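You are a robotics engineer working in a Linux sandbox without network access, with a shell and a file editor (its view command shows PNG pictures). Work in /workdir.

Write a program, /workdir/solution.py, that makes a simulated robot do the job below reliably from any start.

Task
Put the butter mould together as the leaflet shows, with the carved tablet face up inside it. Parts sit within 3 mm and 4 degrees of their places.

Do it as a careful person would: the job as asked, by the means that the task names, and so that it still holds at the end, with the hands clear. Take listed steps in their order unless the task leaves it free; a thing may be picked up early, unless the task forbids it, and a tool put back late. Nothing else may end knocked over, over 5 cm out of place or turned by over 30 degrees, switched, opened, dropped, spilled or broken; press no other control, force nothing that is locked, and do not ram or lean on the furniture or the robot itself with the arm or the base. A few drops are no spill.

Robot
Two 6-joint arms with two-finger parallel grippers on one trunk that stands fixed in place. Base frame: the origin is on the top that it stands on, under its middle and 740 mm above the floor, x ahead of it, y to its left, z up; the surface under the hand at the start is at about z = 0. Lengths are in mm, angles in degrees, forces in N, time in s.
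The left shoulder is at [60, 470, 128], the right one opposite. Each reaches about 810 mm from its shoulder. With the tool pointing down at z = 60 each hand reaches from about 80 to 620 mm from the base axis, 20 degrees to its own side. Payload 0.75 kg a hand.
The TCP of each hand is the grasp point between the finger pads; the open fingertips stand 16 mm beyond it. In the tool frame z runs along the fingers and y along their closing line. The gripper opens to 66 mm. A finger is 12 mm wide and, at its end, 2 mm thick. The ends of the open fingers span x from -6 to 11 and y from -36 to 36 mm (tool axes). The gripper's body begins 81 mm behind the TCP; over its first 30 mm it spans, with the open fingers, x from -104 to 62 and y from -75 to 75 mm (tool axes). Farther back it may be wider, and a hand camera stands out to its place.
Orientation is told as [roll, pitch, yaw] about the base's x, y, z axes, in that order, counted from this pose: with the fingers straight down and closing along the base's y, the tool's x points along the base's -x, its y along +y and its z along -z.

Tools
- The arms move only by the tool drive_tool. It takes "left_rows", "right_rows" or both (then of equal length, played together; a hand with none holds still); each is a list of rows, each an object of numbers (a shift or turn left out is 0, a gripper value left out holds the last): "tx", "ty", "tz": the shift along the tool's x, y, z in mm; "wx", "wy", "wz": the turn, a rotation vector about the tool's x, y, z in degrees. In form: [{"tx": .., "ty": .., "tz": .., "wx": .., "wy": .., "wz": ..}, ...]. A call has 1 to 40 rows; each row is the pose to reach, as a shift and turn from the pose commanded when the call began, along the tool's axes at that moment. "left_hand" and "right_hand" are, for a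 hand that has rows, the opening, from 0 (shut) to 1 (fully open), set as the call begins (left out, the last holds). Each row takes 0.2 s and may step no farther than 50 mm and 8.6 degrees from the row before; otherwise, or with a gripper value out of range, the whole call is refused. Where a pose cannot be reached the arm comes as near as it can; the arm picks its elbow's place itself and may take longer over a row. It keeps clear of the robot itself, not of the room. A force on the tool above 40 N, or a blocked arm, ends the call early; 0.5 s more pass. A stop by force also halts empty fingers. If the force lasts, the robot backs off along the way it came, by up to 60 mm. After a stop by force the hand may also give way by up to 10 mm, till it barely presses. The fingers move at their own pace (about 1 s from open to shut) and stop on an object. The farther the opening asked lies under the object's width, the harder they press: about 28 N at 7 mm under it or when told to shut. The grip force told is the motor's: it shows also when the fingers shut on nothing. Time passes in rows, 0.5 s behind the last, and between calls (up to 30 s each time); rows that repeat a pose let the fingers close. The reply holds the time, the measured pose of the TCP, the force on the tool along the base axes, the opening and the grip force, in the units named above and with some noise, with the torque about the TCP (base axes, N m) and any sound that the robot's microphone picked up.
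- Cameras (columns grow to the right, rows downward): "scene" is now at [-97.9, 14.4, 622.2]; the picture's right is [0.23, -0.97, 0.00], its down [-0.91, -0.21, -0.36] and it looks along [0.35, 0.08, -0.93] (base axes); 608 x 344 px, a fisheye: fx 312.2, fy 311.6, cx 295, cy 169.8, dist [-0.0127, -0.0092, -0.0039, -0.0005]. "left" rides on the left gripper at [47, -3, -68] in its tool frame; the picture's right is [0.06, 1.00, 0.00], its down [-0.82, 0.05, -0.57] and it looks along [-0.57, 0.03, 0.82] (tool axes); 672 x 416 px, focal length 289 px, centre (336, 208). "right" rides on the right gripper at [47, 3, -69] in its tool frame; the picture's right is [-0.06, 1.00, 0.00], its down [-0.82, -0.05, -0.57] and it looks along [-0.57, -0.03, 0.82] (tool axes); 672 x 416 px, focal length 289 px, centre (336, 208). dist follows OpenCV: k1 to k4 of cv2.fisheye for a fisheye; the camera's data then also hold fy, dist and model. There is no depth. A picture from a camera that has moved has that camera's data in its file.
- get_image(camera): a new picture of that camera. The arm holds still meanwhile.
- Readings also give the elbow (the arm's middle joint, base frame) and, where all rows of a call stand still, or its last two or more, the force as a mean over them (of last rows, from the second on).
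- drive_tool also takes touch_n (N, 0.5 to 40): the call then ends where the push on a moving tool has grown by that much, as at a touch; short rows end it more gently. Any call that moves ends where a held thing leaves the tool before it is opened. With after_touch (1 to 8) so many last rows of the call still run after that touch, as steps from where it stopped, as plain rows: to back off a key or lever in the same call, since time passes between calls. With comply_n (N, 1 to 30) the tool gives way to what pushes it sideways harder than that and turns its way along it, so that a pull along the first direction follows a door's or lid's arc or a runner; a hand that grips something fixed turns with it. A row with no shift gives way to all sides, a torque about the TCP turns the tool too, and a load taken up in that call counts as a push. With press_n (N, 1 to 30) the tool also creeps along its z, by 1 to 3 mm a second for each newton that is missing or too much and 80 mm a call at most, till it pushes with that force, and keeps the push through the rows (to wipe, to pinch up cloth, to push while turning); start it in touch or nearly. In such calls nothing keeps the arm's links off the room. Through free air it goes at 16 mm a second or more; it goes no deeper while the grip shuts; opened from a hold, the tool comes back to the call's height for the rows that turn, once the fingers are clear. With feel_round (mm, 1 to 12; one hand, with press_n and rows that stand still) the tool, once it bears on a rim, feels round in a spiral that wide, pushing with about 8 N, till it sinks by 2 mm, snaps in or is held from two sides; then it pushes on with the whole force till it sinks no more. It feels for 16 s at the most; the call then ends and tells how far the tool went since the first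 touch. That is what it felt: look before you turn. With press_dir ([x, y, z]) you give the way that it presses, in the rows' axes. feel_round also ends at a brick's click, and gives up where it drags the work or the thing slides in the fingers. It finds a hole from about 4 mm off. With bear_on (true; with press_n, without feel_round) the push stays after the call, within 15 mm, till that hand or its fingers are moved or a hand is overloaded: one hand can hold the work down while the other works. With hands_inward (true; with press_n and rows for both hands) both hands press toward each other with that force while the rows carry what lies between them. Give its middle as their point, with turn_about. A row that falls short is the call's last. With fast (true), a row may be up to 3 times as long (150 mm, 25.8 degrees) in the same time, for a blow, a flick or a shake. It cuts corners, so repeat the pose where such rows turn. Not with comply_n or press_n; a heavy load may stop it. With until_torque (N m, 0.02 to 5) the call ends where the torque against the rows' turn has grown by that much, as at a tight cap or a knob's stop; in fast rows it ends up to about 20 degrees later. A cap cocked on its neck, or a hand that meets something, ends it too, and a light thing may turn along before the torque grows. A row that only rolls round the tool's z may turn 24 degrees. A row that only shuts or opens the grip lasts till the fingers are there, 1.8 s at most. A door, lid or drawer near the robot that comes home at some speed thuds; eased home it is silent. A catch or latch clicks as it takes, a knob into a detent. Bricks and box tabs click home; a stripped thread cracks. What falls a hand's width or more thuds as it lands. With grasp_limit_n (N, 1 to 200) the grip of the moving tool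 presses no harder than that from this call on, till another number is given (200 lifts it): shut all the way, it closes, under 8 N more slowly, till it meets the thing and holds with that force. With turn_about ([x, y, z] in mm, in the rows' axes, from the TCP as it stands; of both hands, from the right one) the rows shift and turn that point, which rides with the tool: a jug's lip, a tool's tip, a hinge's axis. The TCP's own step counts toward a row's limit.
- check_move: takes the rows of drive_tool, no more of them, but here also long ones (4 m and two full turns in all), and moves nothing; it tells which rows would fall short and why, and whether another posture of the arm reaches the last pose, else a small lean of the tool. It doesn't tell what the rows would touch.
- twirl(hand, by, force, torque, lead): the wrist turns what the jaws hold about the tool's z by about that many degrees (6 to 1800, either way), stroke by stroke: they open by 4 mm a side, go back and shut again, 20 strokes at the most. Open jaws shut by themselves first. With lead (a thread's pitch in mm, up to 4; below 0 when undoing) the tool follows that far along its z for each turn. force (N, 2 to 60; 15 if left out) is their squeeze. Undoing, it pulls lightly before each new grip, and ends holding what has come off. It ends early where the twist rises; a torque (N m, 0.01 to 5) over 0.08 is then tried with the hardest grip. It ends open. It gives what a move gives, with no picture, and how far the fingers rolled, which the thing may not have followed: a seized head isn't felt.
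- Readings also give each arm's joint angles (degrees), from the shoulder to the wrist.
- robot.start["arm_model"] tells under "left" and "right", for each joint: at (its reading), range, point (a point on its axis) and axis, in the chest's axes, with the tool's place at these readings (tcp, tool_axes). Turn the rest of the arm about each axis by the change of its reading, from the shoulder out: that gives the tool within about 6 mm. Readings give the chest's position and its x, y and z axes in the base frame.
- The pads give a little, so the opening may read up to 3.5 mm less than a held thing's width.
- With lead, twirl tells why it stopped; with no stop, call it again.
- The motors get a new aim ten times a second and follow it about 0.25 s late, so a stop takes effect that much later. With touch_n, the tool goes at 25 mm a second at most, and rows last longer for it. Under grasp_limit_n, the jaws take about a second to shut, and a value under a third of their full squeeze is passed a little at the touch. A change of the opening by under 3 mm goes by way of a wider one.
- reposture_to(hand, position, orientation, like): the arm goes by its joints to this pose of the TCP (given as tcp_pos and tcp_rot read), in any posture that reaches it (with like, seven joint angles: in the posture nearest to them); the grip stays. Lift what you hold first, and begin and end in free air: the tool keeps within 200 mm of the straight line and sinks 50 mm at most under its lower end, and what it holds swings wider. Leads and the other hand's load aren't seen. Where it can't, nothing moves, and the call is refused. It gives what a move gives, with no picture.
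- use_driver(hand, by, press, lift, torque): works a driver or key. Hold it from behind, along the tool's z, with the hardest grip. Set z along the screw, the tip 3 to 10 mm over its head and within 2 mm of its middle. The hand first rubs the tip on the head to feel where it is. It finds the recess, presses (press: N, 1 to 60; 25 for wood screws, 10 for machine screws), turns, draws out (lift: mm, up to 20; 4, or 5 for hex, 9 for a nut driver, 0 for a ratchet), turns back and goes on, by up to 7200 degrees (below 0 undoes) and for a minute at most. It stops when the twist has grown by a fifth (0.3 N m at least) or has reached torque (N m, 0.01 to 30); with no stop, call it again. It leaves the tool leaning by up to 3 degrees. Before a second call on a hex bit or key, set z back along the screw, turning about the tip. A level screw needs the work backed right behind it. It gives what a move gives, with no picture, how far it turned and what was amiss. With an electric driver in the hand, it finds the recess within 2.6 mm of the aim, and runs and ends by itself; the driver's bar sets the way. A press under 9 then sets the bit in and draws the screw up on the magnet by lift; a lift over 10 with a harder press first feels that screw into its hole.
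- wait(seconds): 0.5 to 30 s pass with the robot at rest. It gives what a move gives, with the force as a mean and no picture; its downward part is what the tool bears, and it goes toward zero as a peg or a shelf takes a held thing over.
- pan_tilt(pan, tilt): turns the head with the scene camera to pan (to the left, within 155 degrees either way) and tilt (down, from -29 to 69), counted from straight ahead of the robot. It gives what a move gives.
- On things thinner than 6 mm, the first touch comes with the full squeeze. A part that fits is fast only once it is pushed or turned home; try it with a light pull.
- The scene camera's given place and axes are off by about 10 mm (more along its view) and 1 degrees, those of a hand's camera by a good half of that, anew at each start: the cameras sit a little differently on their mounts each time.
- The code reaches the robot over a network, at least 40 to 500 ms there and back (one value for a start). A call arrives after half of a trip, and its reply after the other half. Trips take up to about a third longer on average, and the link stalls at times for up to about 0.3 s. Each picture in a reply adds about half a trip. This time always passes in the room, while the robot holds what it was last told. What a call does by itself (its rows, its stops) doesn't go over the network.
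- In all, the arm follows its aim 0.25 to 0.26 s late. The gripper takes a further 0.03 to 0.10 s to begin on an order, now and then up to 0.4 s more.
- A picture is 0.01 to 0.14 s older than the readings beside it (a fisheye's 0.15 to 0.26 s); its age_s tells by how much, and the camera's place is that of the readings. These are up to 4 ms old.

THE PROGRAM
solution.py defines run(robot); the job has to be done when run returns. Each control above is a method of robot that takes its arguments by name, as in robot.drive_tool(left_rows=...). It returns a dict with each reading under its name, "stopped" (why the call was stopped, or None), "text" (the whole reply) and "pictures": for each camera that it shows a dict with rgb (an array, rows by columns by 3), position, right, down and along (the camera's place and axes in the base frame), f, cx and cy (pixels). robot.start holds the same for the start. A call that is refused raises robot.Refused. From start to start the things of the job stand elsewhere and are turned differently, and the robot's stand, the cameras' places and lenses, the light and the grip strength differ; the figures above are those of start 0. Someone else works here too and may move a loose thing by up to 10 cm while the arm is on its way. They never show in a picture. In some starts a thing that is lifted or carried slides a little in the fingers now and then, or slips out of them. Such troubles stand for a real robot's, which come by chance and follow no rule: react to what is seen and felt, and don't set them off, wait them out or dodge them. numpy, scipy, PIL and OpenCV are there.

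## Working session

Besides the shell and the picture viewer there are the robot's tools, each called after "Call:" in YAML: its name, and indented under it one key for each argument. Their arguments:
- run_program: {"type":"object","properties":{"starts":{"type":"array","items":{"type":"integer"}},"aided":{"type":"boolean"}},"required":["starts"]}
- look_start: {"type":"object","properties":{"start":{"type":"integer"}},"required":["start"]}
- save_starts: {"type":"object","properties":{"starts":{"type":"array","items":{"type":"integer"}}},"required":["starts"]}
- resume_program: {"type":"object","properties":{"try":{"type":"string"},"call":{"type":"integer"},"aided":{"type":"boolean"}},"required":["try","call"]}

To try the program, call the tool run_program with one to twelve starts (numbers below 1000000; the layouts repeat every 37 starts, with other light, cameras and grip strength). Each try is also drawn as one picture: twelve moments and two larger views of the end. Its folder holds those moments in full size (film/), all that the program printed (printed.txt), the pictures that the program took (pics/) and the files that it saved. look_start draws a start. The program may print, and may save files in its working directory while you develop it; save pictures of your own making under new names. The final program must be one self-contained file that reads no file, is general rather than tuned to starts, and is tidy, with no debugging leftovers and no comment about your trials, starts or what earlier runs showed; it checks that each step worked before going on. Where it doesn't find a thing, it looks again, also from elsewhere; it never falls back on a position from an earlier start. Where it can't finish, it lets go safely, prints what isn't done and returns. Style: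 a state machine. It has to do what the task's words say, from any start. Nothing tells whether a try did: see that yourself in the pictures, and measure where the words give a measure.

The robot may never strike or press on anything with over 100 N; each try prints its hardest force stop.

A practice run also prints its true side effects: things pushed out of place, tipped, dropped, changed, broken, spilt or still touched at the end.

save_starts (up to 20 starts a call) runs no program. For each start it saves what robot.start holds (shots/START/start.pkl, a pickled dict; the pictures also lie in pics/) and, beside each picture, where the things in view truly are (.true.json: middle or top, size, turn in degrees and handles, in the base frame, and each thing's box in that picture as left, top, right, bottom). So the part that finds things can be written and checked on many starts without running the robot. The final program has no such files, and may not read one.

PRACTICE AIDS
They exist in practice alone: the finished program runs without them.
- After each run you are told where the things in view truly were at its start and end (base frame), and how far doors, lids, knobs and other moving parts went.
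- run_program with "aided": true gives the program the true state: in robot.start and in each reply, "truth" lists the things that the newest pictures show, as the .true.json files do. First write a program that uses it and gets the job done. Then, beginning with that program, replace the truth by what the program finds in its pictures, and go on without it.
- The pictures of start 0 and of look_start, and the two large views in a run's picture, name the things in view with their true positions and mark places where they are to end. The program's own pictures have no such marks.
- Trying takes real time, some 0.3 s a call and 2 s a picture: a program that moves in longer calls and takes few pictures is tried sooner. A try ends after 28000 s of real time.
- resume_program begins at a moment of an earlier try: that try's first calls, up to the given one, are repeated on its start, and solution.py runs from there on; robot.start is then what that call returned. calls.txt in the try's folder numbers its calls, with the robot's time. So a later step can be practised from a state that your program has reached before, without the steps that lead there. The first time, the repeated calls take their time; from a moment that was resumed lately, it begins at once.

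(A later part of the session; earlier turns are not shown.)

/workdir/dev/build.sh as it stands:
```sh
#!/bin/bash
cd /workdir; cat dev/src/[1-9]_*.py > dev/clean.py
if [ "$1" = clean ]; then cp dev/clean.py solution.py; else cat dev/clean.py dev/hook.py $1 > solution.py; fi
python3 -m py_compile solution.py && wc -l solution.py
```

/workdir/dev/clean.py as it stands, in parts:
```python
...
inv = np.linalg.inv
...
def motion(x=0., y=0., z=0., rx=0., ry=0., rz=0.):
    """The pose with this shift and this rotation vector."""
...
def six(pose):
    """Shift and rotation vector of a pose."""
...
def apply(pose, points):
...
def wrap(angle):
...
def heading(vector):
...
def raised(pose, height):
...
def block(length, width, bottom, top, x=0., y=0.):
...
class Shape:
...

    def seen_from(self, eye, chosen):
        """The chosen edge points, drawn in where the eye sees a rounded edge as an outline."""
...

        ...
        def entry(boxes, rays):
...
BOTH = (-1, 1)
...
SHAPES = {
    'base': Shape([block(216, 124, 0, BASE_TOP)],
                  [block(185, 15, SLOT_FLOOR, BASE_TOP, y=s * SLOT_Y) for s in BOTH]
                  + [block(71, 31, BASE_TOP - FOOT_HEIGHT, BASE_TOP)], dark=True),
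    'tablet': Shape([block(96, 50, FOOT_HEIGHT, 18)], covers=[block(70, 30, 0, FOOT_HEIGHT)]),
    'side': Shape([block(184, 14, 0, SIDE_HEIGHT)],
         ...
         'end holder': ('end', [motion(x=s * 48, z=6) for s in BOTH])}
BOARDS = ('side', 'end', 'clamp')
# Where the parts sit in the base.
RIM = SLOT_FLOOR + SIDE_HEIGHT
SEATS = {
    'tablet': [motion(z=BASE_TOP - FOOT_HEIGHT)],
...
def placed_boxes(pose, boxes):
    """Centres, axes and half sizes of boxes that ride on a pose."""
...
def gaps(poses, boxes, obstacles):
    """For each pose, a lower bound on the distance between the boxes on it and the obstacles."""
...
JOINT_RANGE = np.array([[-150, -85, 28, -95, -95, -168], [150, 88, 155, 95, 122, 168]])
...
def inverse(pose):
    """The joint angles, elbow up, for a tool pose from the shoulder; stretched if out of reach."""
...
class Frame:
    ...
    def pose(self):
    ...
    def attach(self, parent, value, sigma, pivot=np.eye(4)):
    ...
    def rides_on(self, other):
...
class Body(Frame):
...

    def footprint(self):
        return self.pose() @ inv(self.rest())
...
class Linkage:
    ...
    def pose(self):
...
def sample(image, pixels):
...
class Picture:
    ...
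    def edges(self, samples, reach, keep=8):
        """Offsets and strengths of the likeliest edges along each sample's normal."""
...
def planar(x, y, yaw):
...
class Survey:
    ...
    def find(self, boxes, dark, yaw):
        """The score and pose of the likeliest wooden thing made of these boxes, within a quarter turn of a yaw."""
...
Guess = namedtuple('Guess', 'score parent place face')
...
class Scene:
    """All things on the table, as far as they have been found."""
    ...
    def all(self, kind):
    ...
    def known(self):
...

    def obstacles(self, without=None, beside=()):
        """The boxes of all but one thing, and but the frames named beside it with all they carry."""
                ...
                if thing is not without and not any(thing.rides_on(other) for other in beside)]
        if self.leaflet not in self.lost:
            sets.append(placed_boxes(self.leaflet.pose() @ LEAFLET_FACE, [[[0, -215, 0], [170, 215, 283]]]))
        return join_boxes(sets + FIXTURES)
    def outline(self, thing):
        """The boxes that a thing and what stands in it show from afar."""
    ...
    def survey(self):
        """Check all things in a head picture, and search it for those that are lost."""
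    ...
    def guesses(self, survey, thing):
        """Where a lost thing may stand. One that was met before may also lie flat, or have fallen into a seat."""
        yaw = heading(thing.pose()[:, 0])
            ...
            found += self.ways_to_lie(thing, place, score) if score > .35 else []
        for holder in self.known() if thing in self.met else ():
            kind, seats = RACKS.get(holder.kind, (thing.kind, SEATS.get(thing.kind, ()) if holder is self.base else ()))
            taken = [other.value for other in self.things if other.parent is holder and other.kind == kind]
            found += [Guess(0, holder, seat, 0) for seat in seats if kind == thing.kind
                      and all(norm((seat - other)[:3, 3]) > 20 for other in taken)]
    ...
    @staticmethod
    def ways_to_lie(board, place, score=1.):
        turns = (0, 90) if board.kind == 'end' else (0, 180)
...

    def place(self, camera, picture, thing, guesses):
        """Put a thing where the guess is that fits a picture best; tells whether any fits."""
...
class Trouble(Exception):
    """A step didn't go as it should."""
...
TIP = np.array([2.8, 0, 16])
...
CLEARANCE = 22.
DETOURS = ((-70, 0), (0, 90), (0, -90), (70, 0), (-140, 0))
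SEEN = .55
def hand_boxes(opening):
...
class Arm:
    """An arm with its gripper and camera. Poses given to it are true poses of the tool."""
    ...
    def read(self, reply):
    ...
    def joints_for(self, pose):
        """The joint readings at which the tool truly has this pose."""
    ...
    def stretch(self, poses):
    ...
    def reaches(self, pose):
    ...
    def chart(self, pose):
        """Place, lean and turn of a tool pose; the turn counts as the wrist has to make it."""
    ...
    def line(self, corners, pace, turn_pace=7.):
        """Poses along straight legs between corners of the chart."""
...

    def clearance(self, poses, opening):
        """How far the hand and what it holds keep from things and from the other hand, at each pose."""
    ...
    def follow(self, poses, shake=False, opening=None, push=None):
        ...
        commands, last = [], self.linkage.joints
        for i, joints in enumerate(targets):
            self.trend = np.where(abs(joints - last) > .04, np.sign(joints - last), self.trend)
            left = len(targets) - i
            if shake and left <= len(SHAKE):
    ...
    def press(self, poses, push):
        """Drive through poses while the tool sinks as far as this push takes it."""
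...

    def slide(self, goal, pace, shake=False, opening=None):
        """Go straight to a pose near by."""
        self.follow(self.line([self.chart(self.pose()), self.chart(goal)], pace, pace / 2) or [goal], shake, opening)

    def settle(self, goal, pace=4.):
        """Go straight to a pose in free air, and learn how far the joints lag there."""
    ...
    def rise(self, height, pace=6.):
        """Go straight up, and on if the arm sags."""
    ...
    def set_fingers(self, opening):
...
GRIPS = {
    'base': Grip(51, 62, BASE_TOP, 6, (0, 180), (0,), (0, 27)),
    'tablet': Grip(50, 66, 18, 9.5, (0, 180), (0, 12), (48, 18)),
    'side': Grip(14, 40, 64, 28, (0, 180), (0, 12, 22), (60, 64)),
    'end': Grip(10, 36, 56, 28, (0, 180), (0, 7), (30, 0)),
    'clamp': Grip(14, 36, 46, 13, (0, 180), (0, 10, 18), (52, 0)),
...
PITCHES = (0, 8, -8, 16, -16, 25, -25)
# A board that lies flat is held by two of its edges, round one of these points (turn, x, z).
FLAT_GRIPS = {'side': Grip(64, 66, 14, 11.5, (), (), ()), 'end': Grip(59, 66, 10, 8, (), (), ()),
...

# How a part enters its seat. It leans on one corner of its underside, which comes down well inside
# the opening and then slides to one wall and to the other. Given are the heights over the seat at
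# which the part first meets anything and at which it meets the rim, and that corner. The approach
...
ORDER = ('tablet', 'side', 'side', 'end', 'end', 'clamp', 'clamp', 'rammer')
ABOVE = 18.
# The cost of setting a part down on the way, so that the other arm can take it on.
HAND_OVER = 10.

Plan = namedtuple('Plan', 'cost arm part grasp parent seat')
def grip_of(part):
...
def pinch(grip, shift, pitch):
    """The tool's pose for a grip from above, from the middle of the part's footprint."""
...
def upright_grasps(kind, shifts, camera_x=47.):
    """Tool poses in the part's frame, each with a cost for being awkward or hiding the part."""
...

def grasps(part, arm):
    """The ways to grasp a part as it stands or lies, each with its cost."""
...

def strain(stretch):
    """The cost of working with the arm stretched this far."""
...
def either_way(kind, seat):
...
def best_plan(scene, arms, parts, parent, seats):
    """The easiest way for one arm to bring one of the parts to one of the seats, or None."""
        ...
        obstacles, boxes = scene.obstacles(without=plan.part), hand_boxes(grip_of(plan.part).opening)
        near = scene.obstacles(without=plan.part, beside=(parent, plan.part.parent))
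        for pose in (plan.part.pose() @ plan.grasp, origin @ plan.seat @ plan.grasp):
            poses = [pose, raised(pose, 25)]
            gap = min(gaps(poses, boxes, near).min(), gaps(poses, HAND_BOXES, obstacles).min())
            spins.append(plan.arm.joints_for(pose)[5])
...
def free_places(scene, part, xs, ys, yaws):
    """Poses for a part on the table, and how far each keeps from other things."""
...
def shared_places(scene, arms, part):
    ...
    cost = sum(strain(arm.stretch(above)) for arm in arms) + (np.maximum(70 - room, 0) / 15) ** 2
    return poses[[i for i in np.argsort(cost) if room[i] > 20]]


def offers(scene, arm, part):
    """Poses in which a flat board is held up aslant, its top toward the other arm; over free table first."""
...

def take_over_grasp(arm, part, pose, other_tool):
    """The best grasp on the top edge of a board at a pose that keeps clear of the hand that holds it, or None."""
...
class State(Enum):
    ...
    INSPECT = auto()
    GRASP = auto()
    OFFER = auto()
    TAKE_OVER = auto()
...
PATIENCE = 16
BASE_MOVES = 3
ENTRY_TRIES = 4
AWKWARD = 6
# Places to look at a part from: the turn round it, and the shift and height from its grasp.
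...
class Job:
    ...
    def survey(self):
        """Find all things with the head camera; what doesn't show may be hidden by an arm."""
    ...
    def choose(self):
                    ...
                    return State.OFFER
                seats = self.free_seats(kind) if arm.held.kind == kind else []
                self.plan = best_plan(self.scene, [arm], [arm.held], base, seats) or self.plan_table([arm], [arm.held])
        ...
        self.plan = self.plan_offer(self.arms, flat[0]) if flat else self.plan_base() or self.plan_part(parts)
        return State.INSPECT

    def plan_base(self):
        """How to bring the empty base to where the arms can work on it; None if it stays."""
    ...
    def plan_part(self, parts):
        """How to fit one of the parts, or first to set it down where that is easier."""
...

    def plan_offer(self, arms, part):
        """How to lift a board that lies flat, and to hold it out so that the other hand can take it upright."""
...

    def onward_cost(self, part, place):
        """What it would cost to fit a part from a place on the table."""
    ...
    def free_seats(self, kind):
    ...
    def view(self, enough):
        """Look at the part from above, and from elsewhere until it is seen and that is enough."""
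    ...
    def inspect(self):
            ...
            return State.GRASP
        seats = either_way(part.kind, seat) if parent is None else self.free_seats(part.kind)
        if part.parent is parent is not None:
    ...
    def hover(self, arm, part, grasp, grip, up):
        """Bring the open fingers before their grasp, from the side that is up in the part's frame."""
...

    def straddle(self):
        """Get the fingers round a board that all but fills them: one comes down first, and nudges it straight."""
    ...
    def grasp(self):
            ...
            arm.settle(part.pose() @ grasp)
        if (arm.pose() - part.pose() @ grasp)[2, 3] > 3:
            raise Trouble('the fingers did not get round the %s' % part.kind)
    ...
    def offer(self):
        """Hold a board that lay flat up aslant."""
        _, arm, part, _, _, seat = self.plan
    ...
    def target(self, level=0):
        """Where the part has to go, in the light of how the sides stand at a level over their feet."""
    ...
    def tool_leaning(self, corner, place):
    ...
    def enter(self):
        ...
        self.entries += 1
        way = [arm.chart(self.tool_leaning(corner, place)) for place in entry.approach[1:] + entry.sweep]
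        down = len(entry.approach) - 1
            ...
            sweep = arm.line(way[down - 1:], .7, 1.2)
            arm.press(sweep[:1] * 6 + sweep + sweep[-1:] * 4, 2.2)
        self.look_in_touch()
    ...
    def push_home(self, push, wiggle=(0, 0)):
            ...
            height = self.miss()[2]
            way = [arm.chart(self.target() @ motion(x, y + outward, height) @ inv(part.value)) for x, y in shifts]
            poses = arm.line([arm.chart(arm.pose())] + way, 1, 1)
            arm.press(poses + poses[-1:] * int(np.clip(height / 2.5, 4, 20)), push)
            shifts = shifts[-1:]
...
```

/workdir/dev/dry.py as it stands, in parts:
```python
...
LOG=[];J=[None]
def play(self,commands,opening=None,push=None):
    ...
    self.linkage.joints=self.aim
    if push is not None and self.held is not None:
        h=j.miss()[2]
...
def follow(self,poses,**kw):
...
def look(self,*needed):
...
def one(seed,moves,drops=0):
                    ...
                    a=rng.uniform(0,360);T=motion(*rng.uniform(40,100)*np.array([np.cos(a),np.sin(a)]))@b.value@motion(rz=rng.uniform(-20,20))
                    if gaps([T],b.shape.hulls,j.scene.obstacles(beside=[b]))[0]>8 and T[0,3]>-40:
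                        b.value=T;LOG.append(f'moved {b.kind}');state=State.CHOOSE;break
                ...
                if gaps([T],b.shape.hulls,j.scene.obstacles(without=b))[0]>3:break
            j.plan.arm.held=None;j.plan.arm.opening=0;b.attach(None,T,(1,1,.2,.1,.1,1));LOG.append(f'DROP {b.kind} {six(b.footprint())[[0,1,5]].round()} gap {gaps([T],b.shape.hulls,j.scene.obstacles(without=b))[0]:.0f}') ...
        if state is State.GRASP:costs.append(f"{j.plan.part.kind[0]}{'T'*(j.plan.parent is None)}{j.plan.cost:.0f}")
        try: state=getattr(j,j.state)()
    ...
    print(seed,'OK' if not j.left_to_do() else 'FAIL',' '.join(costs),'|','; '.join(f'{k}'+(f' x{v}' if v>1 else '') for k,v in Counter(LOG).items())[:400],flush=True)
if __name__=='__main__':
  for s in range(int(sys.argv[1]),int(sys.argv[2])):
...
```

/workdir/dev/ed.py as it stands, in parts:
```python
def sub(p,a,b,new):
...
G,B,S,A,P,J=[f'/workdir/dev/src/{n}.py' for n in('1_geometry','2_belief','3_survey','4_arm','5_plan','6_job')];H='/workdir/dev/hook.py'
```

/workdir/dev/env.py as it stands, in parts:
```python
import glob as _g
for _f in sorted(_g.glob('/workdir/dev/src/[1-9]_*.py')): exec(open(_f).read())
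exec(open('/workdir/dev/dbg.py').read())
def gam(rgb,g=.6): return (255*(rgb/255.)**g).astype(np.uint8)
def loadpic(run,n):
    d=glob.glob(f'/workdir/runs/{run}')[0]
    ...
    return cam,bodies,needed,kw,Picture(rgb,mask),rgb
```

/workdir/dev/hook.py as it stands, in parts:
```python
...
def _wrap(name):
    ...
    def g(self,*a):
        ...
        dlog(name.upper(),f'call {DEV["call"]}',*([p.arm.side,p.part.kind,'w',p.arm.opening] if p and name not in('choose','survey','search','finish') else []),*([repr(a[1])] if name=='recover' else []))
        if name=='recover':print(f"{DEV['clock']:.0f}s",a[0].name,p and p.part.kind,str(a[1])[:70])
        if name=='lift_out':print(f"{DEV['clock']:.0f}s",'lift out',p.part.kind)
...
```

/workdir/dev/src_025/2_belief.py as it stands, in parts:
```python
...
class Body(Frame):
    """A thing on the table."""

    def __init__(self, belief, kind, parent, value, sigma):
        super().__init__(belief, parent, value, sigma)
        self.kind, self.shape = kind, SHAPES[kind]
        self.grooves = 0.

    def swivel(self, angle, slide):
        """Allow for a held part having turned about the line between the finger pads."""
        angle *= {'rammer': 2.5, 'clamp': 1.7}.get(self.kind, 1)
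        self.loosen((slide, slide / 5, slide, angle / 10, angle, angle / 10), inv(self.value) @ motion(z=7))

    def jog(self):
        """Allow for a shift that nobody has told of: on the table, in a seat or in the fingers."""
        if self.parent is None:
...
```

View /workdir/pics/a.png

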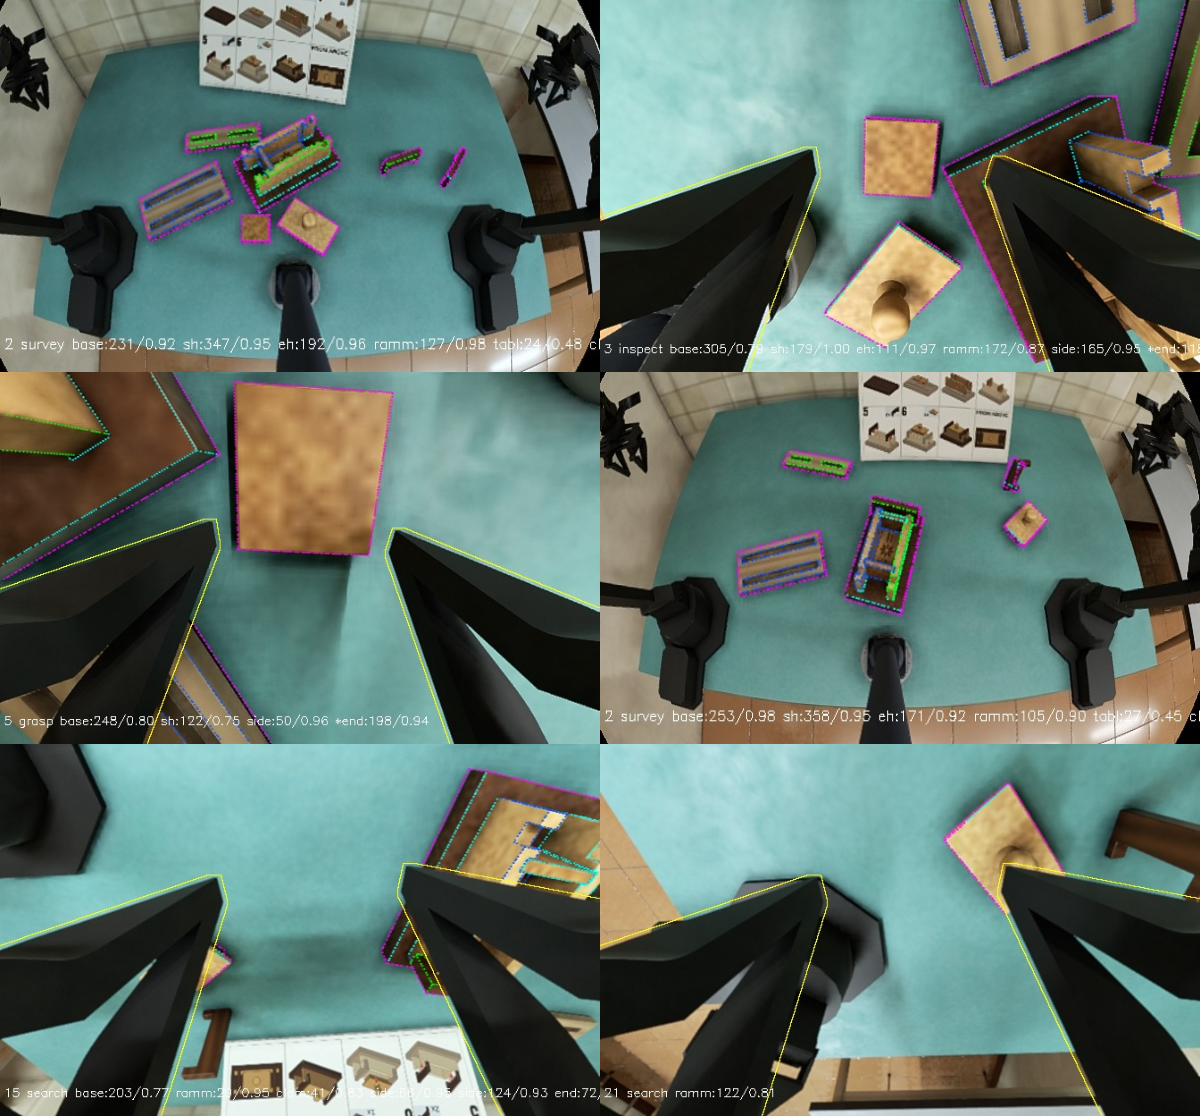

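```bash
cd /workdir; cat dev/ed.py; cp -r dev/src dev/src_029; grep -n "face" dev/src/*.py dev/hook.py dev/dry.py dev/dbg.py | grep -v "LEAFLET_FACE" | cut -c1-170
```

```text
def sub(p,a,b,new):
    s=open(p).read();assert s.count(a)>=1,a;i=s.index(a);j=s.index(b,i) if b else i+len(a);open(p,'w').write(s[:i]+new+s[j:])
G,B,S,A,P,J=[f'/workdir/dev/src/{n}.py' for n in('1_geometry','2_belief','3_survey','4_arm','5_plan','6_job')];H='/workdir/dev/hook.py'
dev/src/1_geometry.py:139:        """For the chosen edge points, the way onto a face seen so flat that it mirrors the table; else zero."""
dev/src/2_belief.py:88:    """A thing on the table. Of a board that has fallen flat, face tells which way its y points up."""
dev/src/2_belief.py:93:        self.face, self.grooves = 0, 0.
dev/src/2_belief.py:97:        _, half, height = self.shape.bounds[1] * abs(self.face)
dev/src/2_belief.py:98:        return motion(z=half, rx=90 * self.face) @ motion(z=-height / 2)
dev/src/3_survey.py:104:Guess = namedtuple('Guess', 'score parent place face')
dev/src/3_survey.py:196:        return [Guess(score, None, place @ motion(rz=turn), face) for turn in turns for face in BOTH]
dev/src/3_survey.py:201:            thing.face = guess.face
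dev/src/3_survey.py:225:        thing.face, thing.grooves = 0, 0.
dev/src/4_arm.py:352:            if side in sights and sights[side].share > SEEN and abs(side.grooves) < 3 and not side.face:
dev/src/4_arm.py:357:        """Weigh on which face a side has its grooves, by their dark mouths in its top edge."""
dev/src/5_plan.py:53:    return (FLAT_GRIPS if part.face else GRIPS)[part.kind]
dev/src/5_plan.py:78:    if not part.face:
dev/src/5_plan.py:215:    slant = motion(z=170, rx=-45 * arm.outward) @ (np.eye(4) if part.face == arm.outward else HALF_TURN) @ part.rest()
dev/src/6_job.py:167:                if arm.held.face:
dev/src/6_job.py:175:        flat = [part for part in parts if part.face]
dev/src/6_job.py:259:        self.view(lambda: part.kind != 'side' or part.face or part.grooves > .8)
dev/src/6_job.py:260:        if part.face:
dev/src/6_job.py:309:        if part.face:
dev/src/6_job.py:322:        return State.OFFER if part.face else State.CARRY
dev/src/6_job.py:352:        opening, giver.held, part.face = grip_of(part).opening, None, 0
dev/hook.py:103:    if thing in self.met: dlog('  PLACE',thing.kind,len(guesses),r,six(thing.footprint()).round(),thing.face,thing.parent and thing.parent.kind)
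dev/dry.py:67:            fall.discard(len(j.placed));b=j.plan.part;u=rng.random();c=u*b.pose()[:2,3]+(1-u)*j.scene.base.pose()[:2,3];b.face=int(rng.choice(BOTH))
dev/dbg.py:39:        for b in j.scene.things: b.__dict__.setdefault('face',0)
```

```bash
cd /workdir; python3 - <<'E'
exec(open('/workdir/dev/ed.py').read())
# geometry
sub(G,"BOARDS = ('side', 'end', 'clamp')\n",None,"""BOARDS = ('side', 'end', 'clamp')
# How a thing may rest, as its turn about x and y.
UPRIGHT, ON_END, FLAT = (0, 0), (0, 90), ((90, 0), (-90, 0))
""")
sub(G,"    def seen_from(self",None,'''    def resting(self, lie):
        """Its pose from the middle of its footprint, and its size along the table's axes, if it lies like this."""
        turn = motion(0, 0, 0, *lie)
        low, high = np.sort(apply(turn, self.bounds), 0).round(6)
        return motion(*-(low + high * [1, 1, 0]) / [2, 2, 1]) @ turn, high - low

    def seen_from(self''')
# belief
sub(B,'    """A thing on the table. Of a board',"    def footprint",'''    """A thing on the table."""

    def __init__(self, belief, kind, parent, value, sigma):
        super().__init__(belief, parent, value, sigma)
        self.kind, self.shape = kind, SHAPES[kind]
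        self.lie, self.grooves = UPRIGHT, 0.

    def fallen(self):
        return self.lie != UPRIGHT

    def rest(self):
        return self.shape.resting(self.lie)[0]

''')
# survey
sub(S,"'score parent place face'",None,"'score parent place lie'")
sub(S,"""        \"\"\"Where a lost thing may stand.""","        for holder in self.known() if",'''        """Where a lost thing may stand. One that was met before may also have fallen over, or into a seat."""
        yaw = heading(thing.pose()[:, 0])
        score, place = survey.find(self.outline(thing), thing.shape.dark, yaw)
        found = [Guess(score, None, place, UPRIGHT)] if score > (.25 if thing.kind in BOARDS else .5) else []
        for lie in (FLAT[0], ON_END) if thing in self.met and thing.kind in BOARDS else ():
            length, width, height = thing.shape.resting(lie)[1]
            score, place = survey.find(np.array([block(length, width, 0, height)]), thing.shape.dark, yaw)
            found += self.ways_to_lie(thing, place, lie, score) if score > .3 else []
''')
sub(S,"Guess(0, holder, seat, 0)",None,"Guess(0, holder, seat, UPRIGHT)")
sub(S,"    def ways_to_lie","    def place(",'''    def ways_to_lie(board, place, lie, score=1.):
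        """The guesses at a fallen board that all have much the same footprint."""
        turns = (0, 90) if board.kind == 'end' and lie in FLAT else (0, 180)
        return [Guess(score, None, place @ motion(rz=turn), other)
                for turn in turns for other in (FLAT if lie in FLAT else [lie])]

''')
sub(S,"thing.face = guess.face",None,"thing.lie = guess.lie")
sub(S,"thing.face, thing.grooves = 0, 0.",None,"thing.lie, thing.grooves = UPRIGHT, 0.")
# arm
sub(A,"and not side.face:",None,"and not side.fallen():")
sub(A,"    def clearance(self",None,'''    def through(self, poses, pace, turn_pace):
        """Poses along straight legs between poses that lie close together."""
        corners = np.array([self.chart(pose) for pose in poses])
        corners[:, 5] = corners[0, 5] + wrap(corners[:, 5] - corners[0, 5])
        return self.line(corners, pace, turn_pace) or poses[-1:]

    def clearance(self''')
sub(A,"        for i, joints in enumerate(targets):\n",None,"""        for i, joints in enumerate(targets):
            joints[5] = np.clip(last[5] + wrap(joints[5] - last[5]), *JOINT_RANGE[:, 5])
""")
sub(A,"self.follow(self.line([self.chart(self.pose()), self.chart(goal)], pace, pace / 2) or [goal], shake, opening)",None,"self.follow(self.through([self.pose(), goal], pace, pace / 2), shake)")
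sub(A,"def slide(self, goal, pace, shake=False, opening=None):",None,"def slide(self, goal, pace, shake=False):")
# plan
sub(P,"# A board that lies flat is held","\n# How a part enters",'''# A fallen board is held round one of several points (turn, x, z); one that lies flat, by two of its edges.
Clasp = namedtuple('Clasp', 'width opening top depth points')
FLAT_GRIPS = {'side': Clasp(64, 66, 14, 11.5, [(0, 0, 32), (0, 25, 32), (0, -25, 32)]),
              'end': Clasp(59, 66, 10, 8, [(90, 0, 14), (0, 22, 28), (0, -22, 28)]),
              'clamp': Clasp(27, 36, 14, 11.5, [(0, 22, 32), (0, -22, 32)])}
ON_END_GRIPS = {'side': Clasp(14, 40, 184, 20, [(0, 0, 32)]),
                'end': Clasp(10, 36, 61, 13, [(0, 0, 14)]),
                'clamp': Clasp(14, 36, 105, 16, [(0, 0, 32)])}
DRAG_OPENING = 12.
''')
sub(P,"    return (FLAT_GRIPS if part.face else GRIPS)[part.kind]",None,"    return {UPRIGHT: GRIPS, ON_END: ON_END_GRIPS}.get(part.lie, FLAT_GRIPS)[part.kind]")
sub(P,"def grasps(part, arm)","def strain",'''def fallen_pinch(part, grip, point, turn, pitch):
    """The tool's pose in a fallen board's frame, for a grip from above at a point of it."""
    return inv(part.rest()) @ planar(*apply(part.rest(), point)[:2], turn) @ pinch(grip, 0, pitch)


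def grasps(part, arm):
    """The ways to grasp a part as it stands or lies, each with its cost."""
    grip = grip_of(part)
    if not part.fallen():
        return upright_grasps(part.kind, grip.shifts, arm.camera.value[0, 3])
    return [(fallen_pinch(part, grip, (x, 0, z), turn + half, pitch), (pitch / 10) ** 2 + (x / 15) ** 2)
            for (turn, x, z), half, pitch in itertools.product(grip.points, (0, 180), PITCHES[:5])]


''')
sub(P,"def offers(scene","def take_over_grasp",'''def straddle(scene, arm, part, grasp):
    """A way to get the fingers round a flat board that all but fills them, and the room that it leaves.

    The hand leans, so that one finger comes down first and nudges the board straight.
    """
    grip, ways = grip_of(part), []
    for sign in BOTH:
        way = [part.pose() @ grasp @ motion(0, sign * (grip.width / 2 + out), TIP[2] - lift, rx=sign * roll)
               @ motion(0, -sign * grip.opening / 2, -TIP[2])
               for out, lift, roll in ((5, grip.depth + 6, 10), (5, 2, 10), (-3, 2, 10), (-5, 2, 0), (-5.5, 0, 0))]
        room = gaps(way, hand_boxes(grip.opening), scene.obstacles(without=part)).min()
        ways.append((way, min(room, 30) - 40 * (not all(map(arm.reaches, way)))))
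    return max(ways, key=lambda option: option[1])


def best_drag(scene, arms, part):
    """The easiest way for fingertips on top of a flat board to draw it into the open, or None."""
    obstacles, ways, plans = scene.obstacles(without=part), [], []
    for angle, length in itertools.product(range(0, 360, 15), (30, 60, 90, 130)):
        way = np.array([motion(*apply(motion(rz=angle), [u, 0, 0])) @ part.pose() for u in np.linspace(0, length, 7)])
        room = gaps(way, part.shape.hulls, obstacles)
        if room.min() > min(room[0], 4) - 1.5 and room[-1] > room[0] and (abs(way[-1, :2, 3] - [230, 0]) < REACH).all():
            ways.append((length / 40 + (max(0, 50 - room[-1]) / 10) ** 2, way))
    grip, middle = grip_of(part)._replace(depth=0), (0, 0, 28 if part.kind == 'end' else 32)
    for cost, way in sorted(ways, key=lambda option: option[0])[:12]:
        for arm, turn, pitch in itertools.product(arms, range(0, 360, 45), (0, 16, -16)):
            grasp = fallen_pinch(part, grip, middle, turn, pitch)
            gap = gaps(way @ grasp, hand_boxes(DRAG_OPENING), obstacles).min()
            if gap > 3 and all(arm.reaches(raised(pose @ grasp, 40)) for pose in way[::6]):
                own = (max(0, 25 - gap) / 10) ** 2 + (pitch / 16) ** 2 + strain(arm.stretch(way @ grasp).max())
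                plans.append(Plan(cost + own + abs(arm.joints_for(way[0] @ grasp)[5]) / 100, arm, part, grasp, None, way[-1]))
    return min(plans, key=lambda plan: plan.cost, default=None)


def best_offer(scene, arms, part):
    """The easiest way to lift a fallen board, and hold it aslant with its top toward the other arm; or None."""
    poses, room = free_places(scene, part, range(160, 301, 35), range(-100, 101, 50), (0,))
    plans, middle = [], motion(*-part.shape.bounds.mean(0))
    for arm in arms:
        slant = motion(z=175, rx=-45 * arm.outward) @ motion(rz=-90 * arm.outward - heading(part.rest()[:, 2]))
        for i in np.argsort(-np.minimum(room, 60), kind='stable')[:6]:
            offer = poses[i] @ inv(part.rest()) @ slant @ motion(0, 0, 0, *part.lie) @ middle
            plan = best_plan(scene, [arm], [part], None, [offer])
            if plan is not None and take_over_grasp(arm.partner, part, offer, offer @ plan.grasp) is not None:
                plans.append(plan)
                break
    return min(plans, key=lambda plan: plan.cost, default=None)


''')
sub(P,"ABOVE = 18.\n",None,"ABOVE = 18.\nREACH = (250, 450)\n")
# job
sub(J,"    GRASP = auto()\n",None,"    DRAG = auto()\n    GRASP = auto()\n")
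sub(J,"BASE_MOVES = 3\n",None,"BASE_MOVES = 3\nDRAGS = 3\n")
sub(J,"                if arm.held.face:\n","                seats = self.free_seats(kind) if",'''                if arm.held.fallen():
                    self.plan, _ = self.plan_rescue([arm], arm.held)
                    return State.OFFER
''')
sub(J,"        flat = [part for","        return State.INSPECT",'''        fallen = [part for part in parts if part.fallen()]
        self.plan = self.plan_rescue(self.arms, fallen[0])[0] if fallen else self.plan_base() or self.plan_part(parts)
''')
sub(J,"    def plan_offer","    def onward_cost",'''    def plan_rescue(self, arms, part):
        """How to lift a fallen board, or first to draw it to where there is room for that; and which it is."""
        lift, drag = best_offer(self.scene, arms, part), None
        if part.lie in FLAT and part.parent is None and self.tries[part] < DRAGS:
            if lift is None or lift.cost > AWKWARD or straddle(self.scene, lift.arm, part, lift.grasp)[1] < 5:
                drag = best_drag(self.scene, arms, part)
        if lift is drag is None:
            raise Trouble('there is no way to lift the fallen %s' % part.kind)
        return (lift, State.GRASP) if drag is None else (drag, State.DRAG)

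''')
sub(J,"        self.view(lambda: part.kind != 'side' or part.face","        seats = either_way(part.kind, seat) if parent is None",'''        self.view(lambda: part.kind != 'side' or part.fallen() or part.grooves > .8)
        if part.fallen():
            guesses = self.scene.ways_to_lie(part, part.footprint(), part.lie)
            if not self.scene.place(arm.camera, arm.picture, part, guesses):
                raise Trouble('it is not clear how the %s lies' % part.kind)
            arm.look(part)
            self.plan, state = self.plan_rescue([arm], part)
            return state
''')
sub(J,"    def straddle(self):","        if (arm.pose() - part.pose() @ grasp)",'''    def drag(self):
        """Set the fingertips on a flat board and draw it into the open."""
        _, arm, part, grasp, _, seat = self.plan
        self.tries[part] += 1
        self.hover(arm, part, grasp, grip_of(part)._replace(opening=DRAG_OPENING, depth=0), part.rest()[2, :3])
        arm.slide(raised(part.pose() @ grasp, 3), 2.)
        arm.press([arm.pose()] * 15, 4)
        arm.press(arm.through([arm.pose(), seat @ inv(part.pose()) @ arm.pose()], 3.5, 1), 4)
        part.attach(None, seat, (8, 8, .2, .1, .1, 8), inv(part.rest()))
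        arm.rise(50)
        return State.SURVEY

    def grasp(self):
        _, arm, part, grasp, parent, _ = self.plan
        grip = grip_of(part)
        self.hover(arm, part, grasp, grip, part.rest()[2, :3])
        if part.lie in FLAT:
            way, _ = straddle(self.scene, arm, part, grasp)
            arm.settle(way[0], 2.)
            arm.follow(arm.through(way, 1., 1.))
        else:
            arm.settle(part.pose() @ grasp)
''')
sub(J,"State.OFFER if part.face else",None,"State.OFFER if part.fallen() else")
sub(J,'"""Hold a board that lay flat up aslant."""',None,'"""Hold a fallen board up aslant."""')
sub(J,"opening, giver.held, part.face = grip_of(part).opening, None, 0",None,"opening, giver.held, part.lie = grip_of(part).opening, None, UPRIGHT")
sub(J,"        way = [arm.chart(self.tool_leaning(corner, place)) for place in entry.approach[1:] + entry.sweep]","            arm.press(sweep[:1]",'''        way = [self.tool_leaning(corner, place) for place in entry.approach[1:] + entry.sweep]
        down = len(entry.approach) - 1
        arm.follow(arm.through([arm.pose()] + way[:down], 1.5, 1))
        if entry.sweep:
            sweep = arm.through(way[down - 1:], .7, 1.2)
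''')
sub(J,"            way = [arm.chart(self.target() @ motion(x, y + outward","            arm.press(poses + poses[-1:]",'''            way = [self.target() @ motion(x, y + outward, height) @ inv(part.value) for x, y in shifts]
            poses = arm.through([arm.pose()] + way, 1, 1)
''')
# dev tools
sub(H,"thing.face,",None,"thing.lie,")
sub('dev/dbg.py',"setdefault('face',0)",None,"setdefault('lie',(0,0))")
sub('dev/dry.py',"b.face=int(rng.choice(BOTH))",None,"b.lie=[*FLAT,*FLAT,ON_END][rng.integers(4+(b.kind!='side'))]")
sub('dev/dry.py',"DROP {b.kind}",None,"DROP {b.kind} {b.lie}")
sub('dev/dry.py',"        if state is State.GRASP:costs",None,"        if state is State.DRAG:costs.append(f'D{j.plan.cost:.0f}')\n        if state is State.GRASP:costs")
sub('dev/dry.py',"    if push is not None and self.held is not None:",None,"    if push is not None and self.held is not None and 1:")
E
grep -n "slide(.*opening" dev/src/*.py; export OMP_NUM_THREADS=1; (timeout 550 python3 dev/dry.py 0 8 0 2 > /tmp/c.txt 2>&1 &  timeout 550 python3 dev/dry.py 8 16 0 2 > /tmp/b.txt 2>&1; wait); cat /tmp/c.txt /tmp/b.txt
```

```text
0 OK bT0 t1 s2 s2 sT1 s6 e0 e1 c1 D5 cT3 c1 c1 r3 | DROP side (90, 0) [ 14. 256. -81.] gap 31; DROP clamp (-90, 0) [ 124. -116. -143.] gap 4
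1 OK bT0 t1 s2 s2 D12 sT1 s3 e0 e1 c1 c2 r2 | DROP side (-90, 0) [234. 128. 152.] gap 6
2 OK bT0 t2 s2 s2 e0 eT1 e0 e1 eT4 e1 c2 c3 r3 | DROP end (0, 90) [405. 197. 156.] gap 12; DROP end (90, 0) [181. -38. -27.] gap 16
3 OK bT2 t2 s2 sT2 s2 s4 e0 e3 c2 c3 r4 | DROP side (90, 0) [123.  70. 144.] gap 14; few seat end 40
4 OK t1 s2 s3 e1 D5 eT2 e0 e2 eT1 e1 c1 c5 r3 | DROP end (-90, 0) [373. 181. 155.] gap 11; HANDS take_over 5; HANDS take_over 4 x2; DROP end (0, 90) [ 446.  298. -141.] gap 11; few seat end 40
5 OK t2 s2 sT2 s2 s4 e0 e1 c1 c3 D5 cT3 c4 r1 | DROP side (90, 0) [ 97. 118.  92.] gap 3; DROP clamp (90, 0) [ 271.  -92. -169.] gap 8
6 OK t1 s2 s2 e0 eT0 e0 e3 c1 c5 D12 D2 cT4 c4 r5 | DROP end (90, 0) [317. 190. -77.] gap 34; DROP clamp (-90, 0) [ 317.  -18. -115.] gap 5; TOUCH drag clamp -4
7 OK t1 s2 D14 D10 D3 sT0 s2 s7 sT2 s6 e1 e2 c1 c1 r1 | DROP side (-90, 0) [114.  89. -23.] gap 5; DROP side (90, 0) [ 405. -104.   56.] gap 5; few seat end 40
8 OK bT0 t1 s2 s3 e1 e2 eT3 e1 c1 c3 cT2 c1 r1 | DROP end (90, 0) [351. 103. 172.] gap 30; DROP clamp (90, 0) [ 373. -101.  110.] gap 22
9 OK bT0 t1 s2 s2 e0 e3 eT0 e1 c1 cT0 c1 c4 r1 | DROP end (0, 90) [353. 221.   2.] gap 28; DROP clamp (0, 90) [ 336. -421.  114.] gap 64
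10 OK bT0 t1 s2 s2 e0 e0 D2 eT1 e2 c1 D2 cT3 c1 c2 r3 | DROP end (90, 0) [253. 142. 160.] gap 20; DROP clamp (-90, 0) [ 163.  -75. -177.] gap 11; TOUCH grasp clamp -5; TOUCH grasp clamp -11
11 OK bT0 t1 s2 sT2 s3 s3 e1 eT1 e1 e2 c1 c1 r1 | DROP side (90, 0) [-79. 209. 137.] gap 29; DROP end (90, 0) [372.  37. -55.] gap 23
12 OK bT0 t1 s2 s2 e1 eT1 e1 e1 D7 D1 eT1 e1 c1 c3 r0 | DROP end (0, 90) [235. 123. -37.] gap 22; DROP end (-90, 0) [ 272.  -15. -110.] gap 7
13 OK bT0 t1 s2 sT0 s2 D2 sT0 s4 e0 e4 c1 c1 r2 | DROP side (90, 0) [ 77. 194. -61.] gap 25; TROUBLE carry there is no clear way for the right arm; DROP side (90, 0) [ 222. -133.  169.] gap 8; TROUBLE carry there is no clear way for the left arm; TOUCH survey side -16
14 OK bT0 t1 s2 s2 e0 eT1 e0 e1 D4 eT5 e1 c1 cT1 c1 r3 | DROP end (90, 0) [ 408.  290. -154.] gap 8; DROP end (-90, 0) [191. -83. 108.] gap 4; HANDS take_over 5; HANDS take_over 4 x2
15 FAIL bT0 t1 s2 s2 e0 | DROP end (0, 90) [ 218.   99. -160.] gap 13; TROUBLE choose there is no way to lift the fallen end x7
```

```bash
cd /workdir; python3 - <<'E'
exec(open('/workdir/dev/ed.py').read())
sub(J,"""        if part.lie in FLAT and part.parent is None and self.tries[part] < DRAGS:
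            if lift is None or lift.cost > AWKWARD or straddle(self.scene, lift.arm, part, lift.grasp)[1] < 5:
                drag = best_drag(self.scene, arms, part)
""",None,"""        cramped = lift is None or part.lie in FLAT and (
            lift.cost > AWKWARD or straddle(self.scene, lift.arm, part, lift.grasp)[1] < 5)
        if cramped and part.parent is None and self.tries[part] < DRAGS:
            drag = best_drag(self.scene, arms, part)
""")
E
cat > dev/t.py <<'E'
s=open('/workdir/dev/dry.py').read().replace("if __name__=='__main__'","if 0");exec(s)
_r=Arm.route
def route(self,goal,pace,margin):
    try:return _r(self,goal,pace,margin)
    except Trouble:
        print('NOWAY',self.side,self.chart(self.pose()),self.chart(goal),self.clearance([self.pose(),goal],self.opening),self.joints_for(self.pose()),self.joints_for(goal),self.reaches(goal));raise
Arm.route=route
_f=follow
def follow(self,poses,**kw):
    n=len(LOG);_f(self,poses,**kw);j=J[0]
    if len(LOG)>n and 'TOUCH' in LOG[-1]:
        print(LOG[-1],j.plan.part.lie,six(j.plan.part.pose()),self.opening,[(t.kind,gaps(poses,hand_boxes(self.opening),placed_boxes(t.pose(),t.shape.hulls)).min().round()) for t in j.scene.things if gaps(poses,hand_boxes(self.opening),placed_boxes(t.pose(),t.shape.hulls)).min()<3])
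one(int(sys.argv[1]),0,2)
E
export OMP_NUM_THREADS=1; python3 dev/t.py 10 & python3 dev/t.py 13; wait
```

```text
TOUCH grasp clamp -5 (0, 0) [120. -80.   0.   0.   0.   0.] 36 []
TOUCH grasp clamp -11 (0, 0) [120. -80.   0.   0.   0.   0.] 36 [('clamp', np.float64(-11.0)), ('side', np.float64(0.0))]
10 OK bT0 t1 s2 s2 e0 e0 D2 eT1 e2 c1 D2 cT3 c1 c2 r3 | DROP end (90, 0) [253. 142. 160.] gap 20; DROP clamp (-90, 0) [ 163.  -75. -177.] gap 11; TOUCH grasp clamp -5; TOUCH grasp clamp -11
NOWAY right [247.  86. 189.  45.  -9.  -3.] [-113.  -80.   70.    0.   -8.    0.] [85.  9.] [69. 19. 84. 13. 33. 64.] [117.  21.  92.  -8.  71. 120.] True
NOWAY left [-80.  80.  78.  -0. -25.   0.] [203.  37. 124.  -6. -24. -15.] [18. 32.] [-120.   24.   90.   22.   80. -126.] [-82.  14.  95.  26.  63. -77.] True
TOUCH survey side -16 (0, 0) [292. 580. 196.  39.  -0. 176.] 13 [('side', np.float64(-18.0))]
13 OK bT0 t1 s2 sT0 s2 D2 sT0 s4 e0 e4 c1 c1 r2 | DROP side (90, 0) [ 77. 194. -61.] gap 25; TROUBLE carry there is no clear way for the right arm; DROP side (90, 0) [ 222. -133.  169.] gap 8; TROUBLE carry there is no clear way for the left arm; TOUCH survey side -16
```

```bash
cd /workdir; python3 - <<'E'
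exec(open('/workdir/dev/ed.py').read())
sub(P,"""        near = scene.obstacles(without=plan.part, beside=(parent, plan.part.parent))
        for pose in (plan.part.pose() @ plan.grasp, origin @ plan.seat @ plan.grasp):
            poses = [pose, raised(pose, 25)]
""",None,"""        for place, holder in ((plan.part.pose(), plan.part.parent), (origin @ plan.seat, parent)):
            pose, near = place @ plan.grasp, scene.obstacles(without=plan.part, beside=holder)
            poses = [pose, raised(pose, 25)]
""")
sub(S,"    def obstacles(self","        if self.leaflet not in self.lost:\n            sets",'''    def obstacles(self, without=None, beside=None):
        """The boxes of all but one thing, and but the frame named beside it with all that it carries."""
        sets = [placed_boxes(thing.pose(), thing.shape.hulls) for thing in self.known()
                if thing is not without and not thing.rides_on(beside)]
''')
sub(A,"DETOURS = ((-70, 0), (0, 90), (0, -90), (70, 0), (-140, 0))",None,"DETOURS = ((-70, 0), (0, 90), (0, -90), (70, 0), (-140, 0), (0, 190), (0, -190))")
sub(P,"    return poses[[i for i in np.argsort(cost) if room[i] > 20]]",None,"    cost += (np.maximum(40 - poses[:, 0, 3], 0) / 40) ** 2\n    return poses[[i for i in np.argsort(cost) if room[i] > 20]]")
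sub('dev/dry.py',"beside=[b]",None,"beside=b")
E
cat > dev/x2.py <<'E'

# dev only: lets go of boards on the way, to practise what follows a slip
import random as _random
_rng=_random.Random(int(time.time()*1e6)+os.getpid());DEV['drops']=set(_rng.sample(DROP_STEPS if 'DROP_STEPS' in globals() else range(1,7),2))
_travel=Arm.travel
def travel(self,goal,margin=CLEARANCE,opening=None):
    j=DEV['job']
    if DEV.get('state')=='carry' and self.held is not None and len(j.placed) in DEV['drops'] and self.held.kind in BOARDS:
        DEV['drops'].discard(len(j.placed));poses=self.route(goal,28.,margin);k=_rng.randrange(1,max(2,len(poses)))
        self.follow(poses[:k]);part=self.held;at=part.pose()[:3,3].round()
        self.play([inverse(inv(self.shoulder)@self.command)]*3,self.held_width+8);self.set_fingers(0)
        DEV['dropped']=(part.kind,at);dlog('DROP',part.kind,k,len(poses),at)
        self.follow(poses[k-1:k])
    _travel(self,goal,margin,opening)
Arm.travel=travel
_survey=Scene.survey
def survey(self):
    _survey(self)
    if DEV.get('dropped'):
        kind,at=DEV.pop('dropped');c=[t for t in DEV['truth'] or [] if NAMES[t['name']]==kind]
        s=f"DROPPED {kind} from {at[2]:.0f}: "+' / '.join(f"{t['centre']} tilt {t['tilt']} z {t['foot_top_z']}" for t in sorted(c,key=lambda t:-t['tilt'])[:1])+f" lost {len(self.lost)}"
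        dlog(s);print(f"{DEV['clock']:.0f}s",s.replace('.0',''))
Scene.survey=survey
E
export OMP_NUM_THREADS=1; (timeout 570 python3 dev/dry.py 0 19 0 0 > /tmp/c.txt 2>&1 &  timeout 570 python3 dev/dry.py 19 37 0 0 > /tmp/b.txt 2>&1; wait); cat /tmp/c.txt /tmp/b.txt | cut -c1-150
```

```text
0 OK bT0 t1 s2 s2 e0 e1 c1 c1 r3 | 
1 OK bT0 t1 s2 s2 e0 e1 c1 c2 r2 | 
2 OK bT0 t6 s2 s2 e0 e0 c2 c3 r3 | 
3 OK bT2 t2 s2 s5 e0 e3 c2 c3 r4 | few seat end 40
4 OK t1 s2 s3 e1 e2 c1 c5 r3 | few seat end 40
5 OK t2 s2 s3 e0 e1 c1 c3 r1 | 
6 OK t1 s2 s2 e0 e2 c1 c5 r5 | few seat end 40
7 OK t1 s2 sT2 s4 e1 e2 c1 c1 r1 | few seat end 40
8 OK bT0 t1 s2 s3 e1 e2 c1 c3 r1 | few seat end 40
9 OK bT0 t1 s2 s2 e0 e3 c1 c5 r1 | 
10 OK bT0 t1 s2 s2 e0 e0 c1 c2 r3 | 
11 OK bT0 t1 s2 s3 e1 e1 c1 c1 r1 | 
12 OK bT0 t2 s2 s2 e1 e3 c1 c3 r0 | few seat end 40
13 OK bT0 t1 s2 s2 e0 e4 c1 c1 r2 | 
14 OK bT0 t1 s2 s2 e0 e1 c1 cT1 c1 r3 | 
15 OK bT0 t1 s2 s2 e0 e0 c1 c2 r0 | 
16 OK t1 s3 s4 e1 e3 c1 c2 r1 | few seat end 40
17 OK bT0 t1 s2 s2 e0 e1 c1 c1 r3 | 
18 OK bT0 t1 s2 s2 e0 e1 c1 c1 r2 | 
19 OK bT0 t1 s2 s2 e0 e1 c1 c1 r2 | 
20 OK bT0 t5 s2 s2 e0 e1 c1 c4 r2 | 
21 OK bT1 t2 s2 s2 e0 eT0 e2 c1 c4 r1 | 
22 OK t1 s2 sT2 s4 e0 e5 c1 c2 r0 | few seat end 40
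23 OK bT0 t1 s2 s2 e0 e3 c1 c2 r1 | few seat end 40
24 OK bT0 t1 s2 s3 e0 e2 c1 c1 r1 | 
25 OK bT0 t1 s2 s4 e0 e2 c1 c1 r1 | 
26 OK t1 s2 s3 e0 e2 c1 c4 r3 | 
27 OK t1 s2 s2 e0 e3 c1 c4 r1 | 
28 OK bT0 t1 s2 s2 e0 eT1 e1 c1 c3 r1 | 
29 OK t1 s2 s2 e0 e1 c1 c2 r1 | 
30 OK t2 s2 s2 e0 e0 c1 c1 r1 | 
31 OK bT0 t1 s2 s2 e1 e1 c1 c3 r1 | few seat end 40
32 OK bT0 t2 s2 s2 e0 e4 c1 c2 r3 | few seat end 40
33 OK bT0 t2 s2 s2 e0 e1 c1 c2 r0 | 
34 OK bT0 t1 s2 s2 e0 e0 c1 c2 r3 | 
35 OK bT0 t1 s2 s2 e2 e2 c1 c2 r2 | 
36 OK bT0 t1 s2 s2 e1 e4 c1 c5 r1 | few seat end 40
```

```bash
cd /workdir; dev/build.sh dev/x2.py; df -h . | tail -1
```

```text
2249 solution.py
/dev/vda        252G  7.7G   74G  10% /
```

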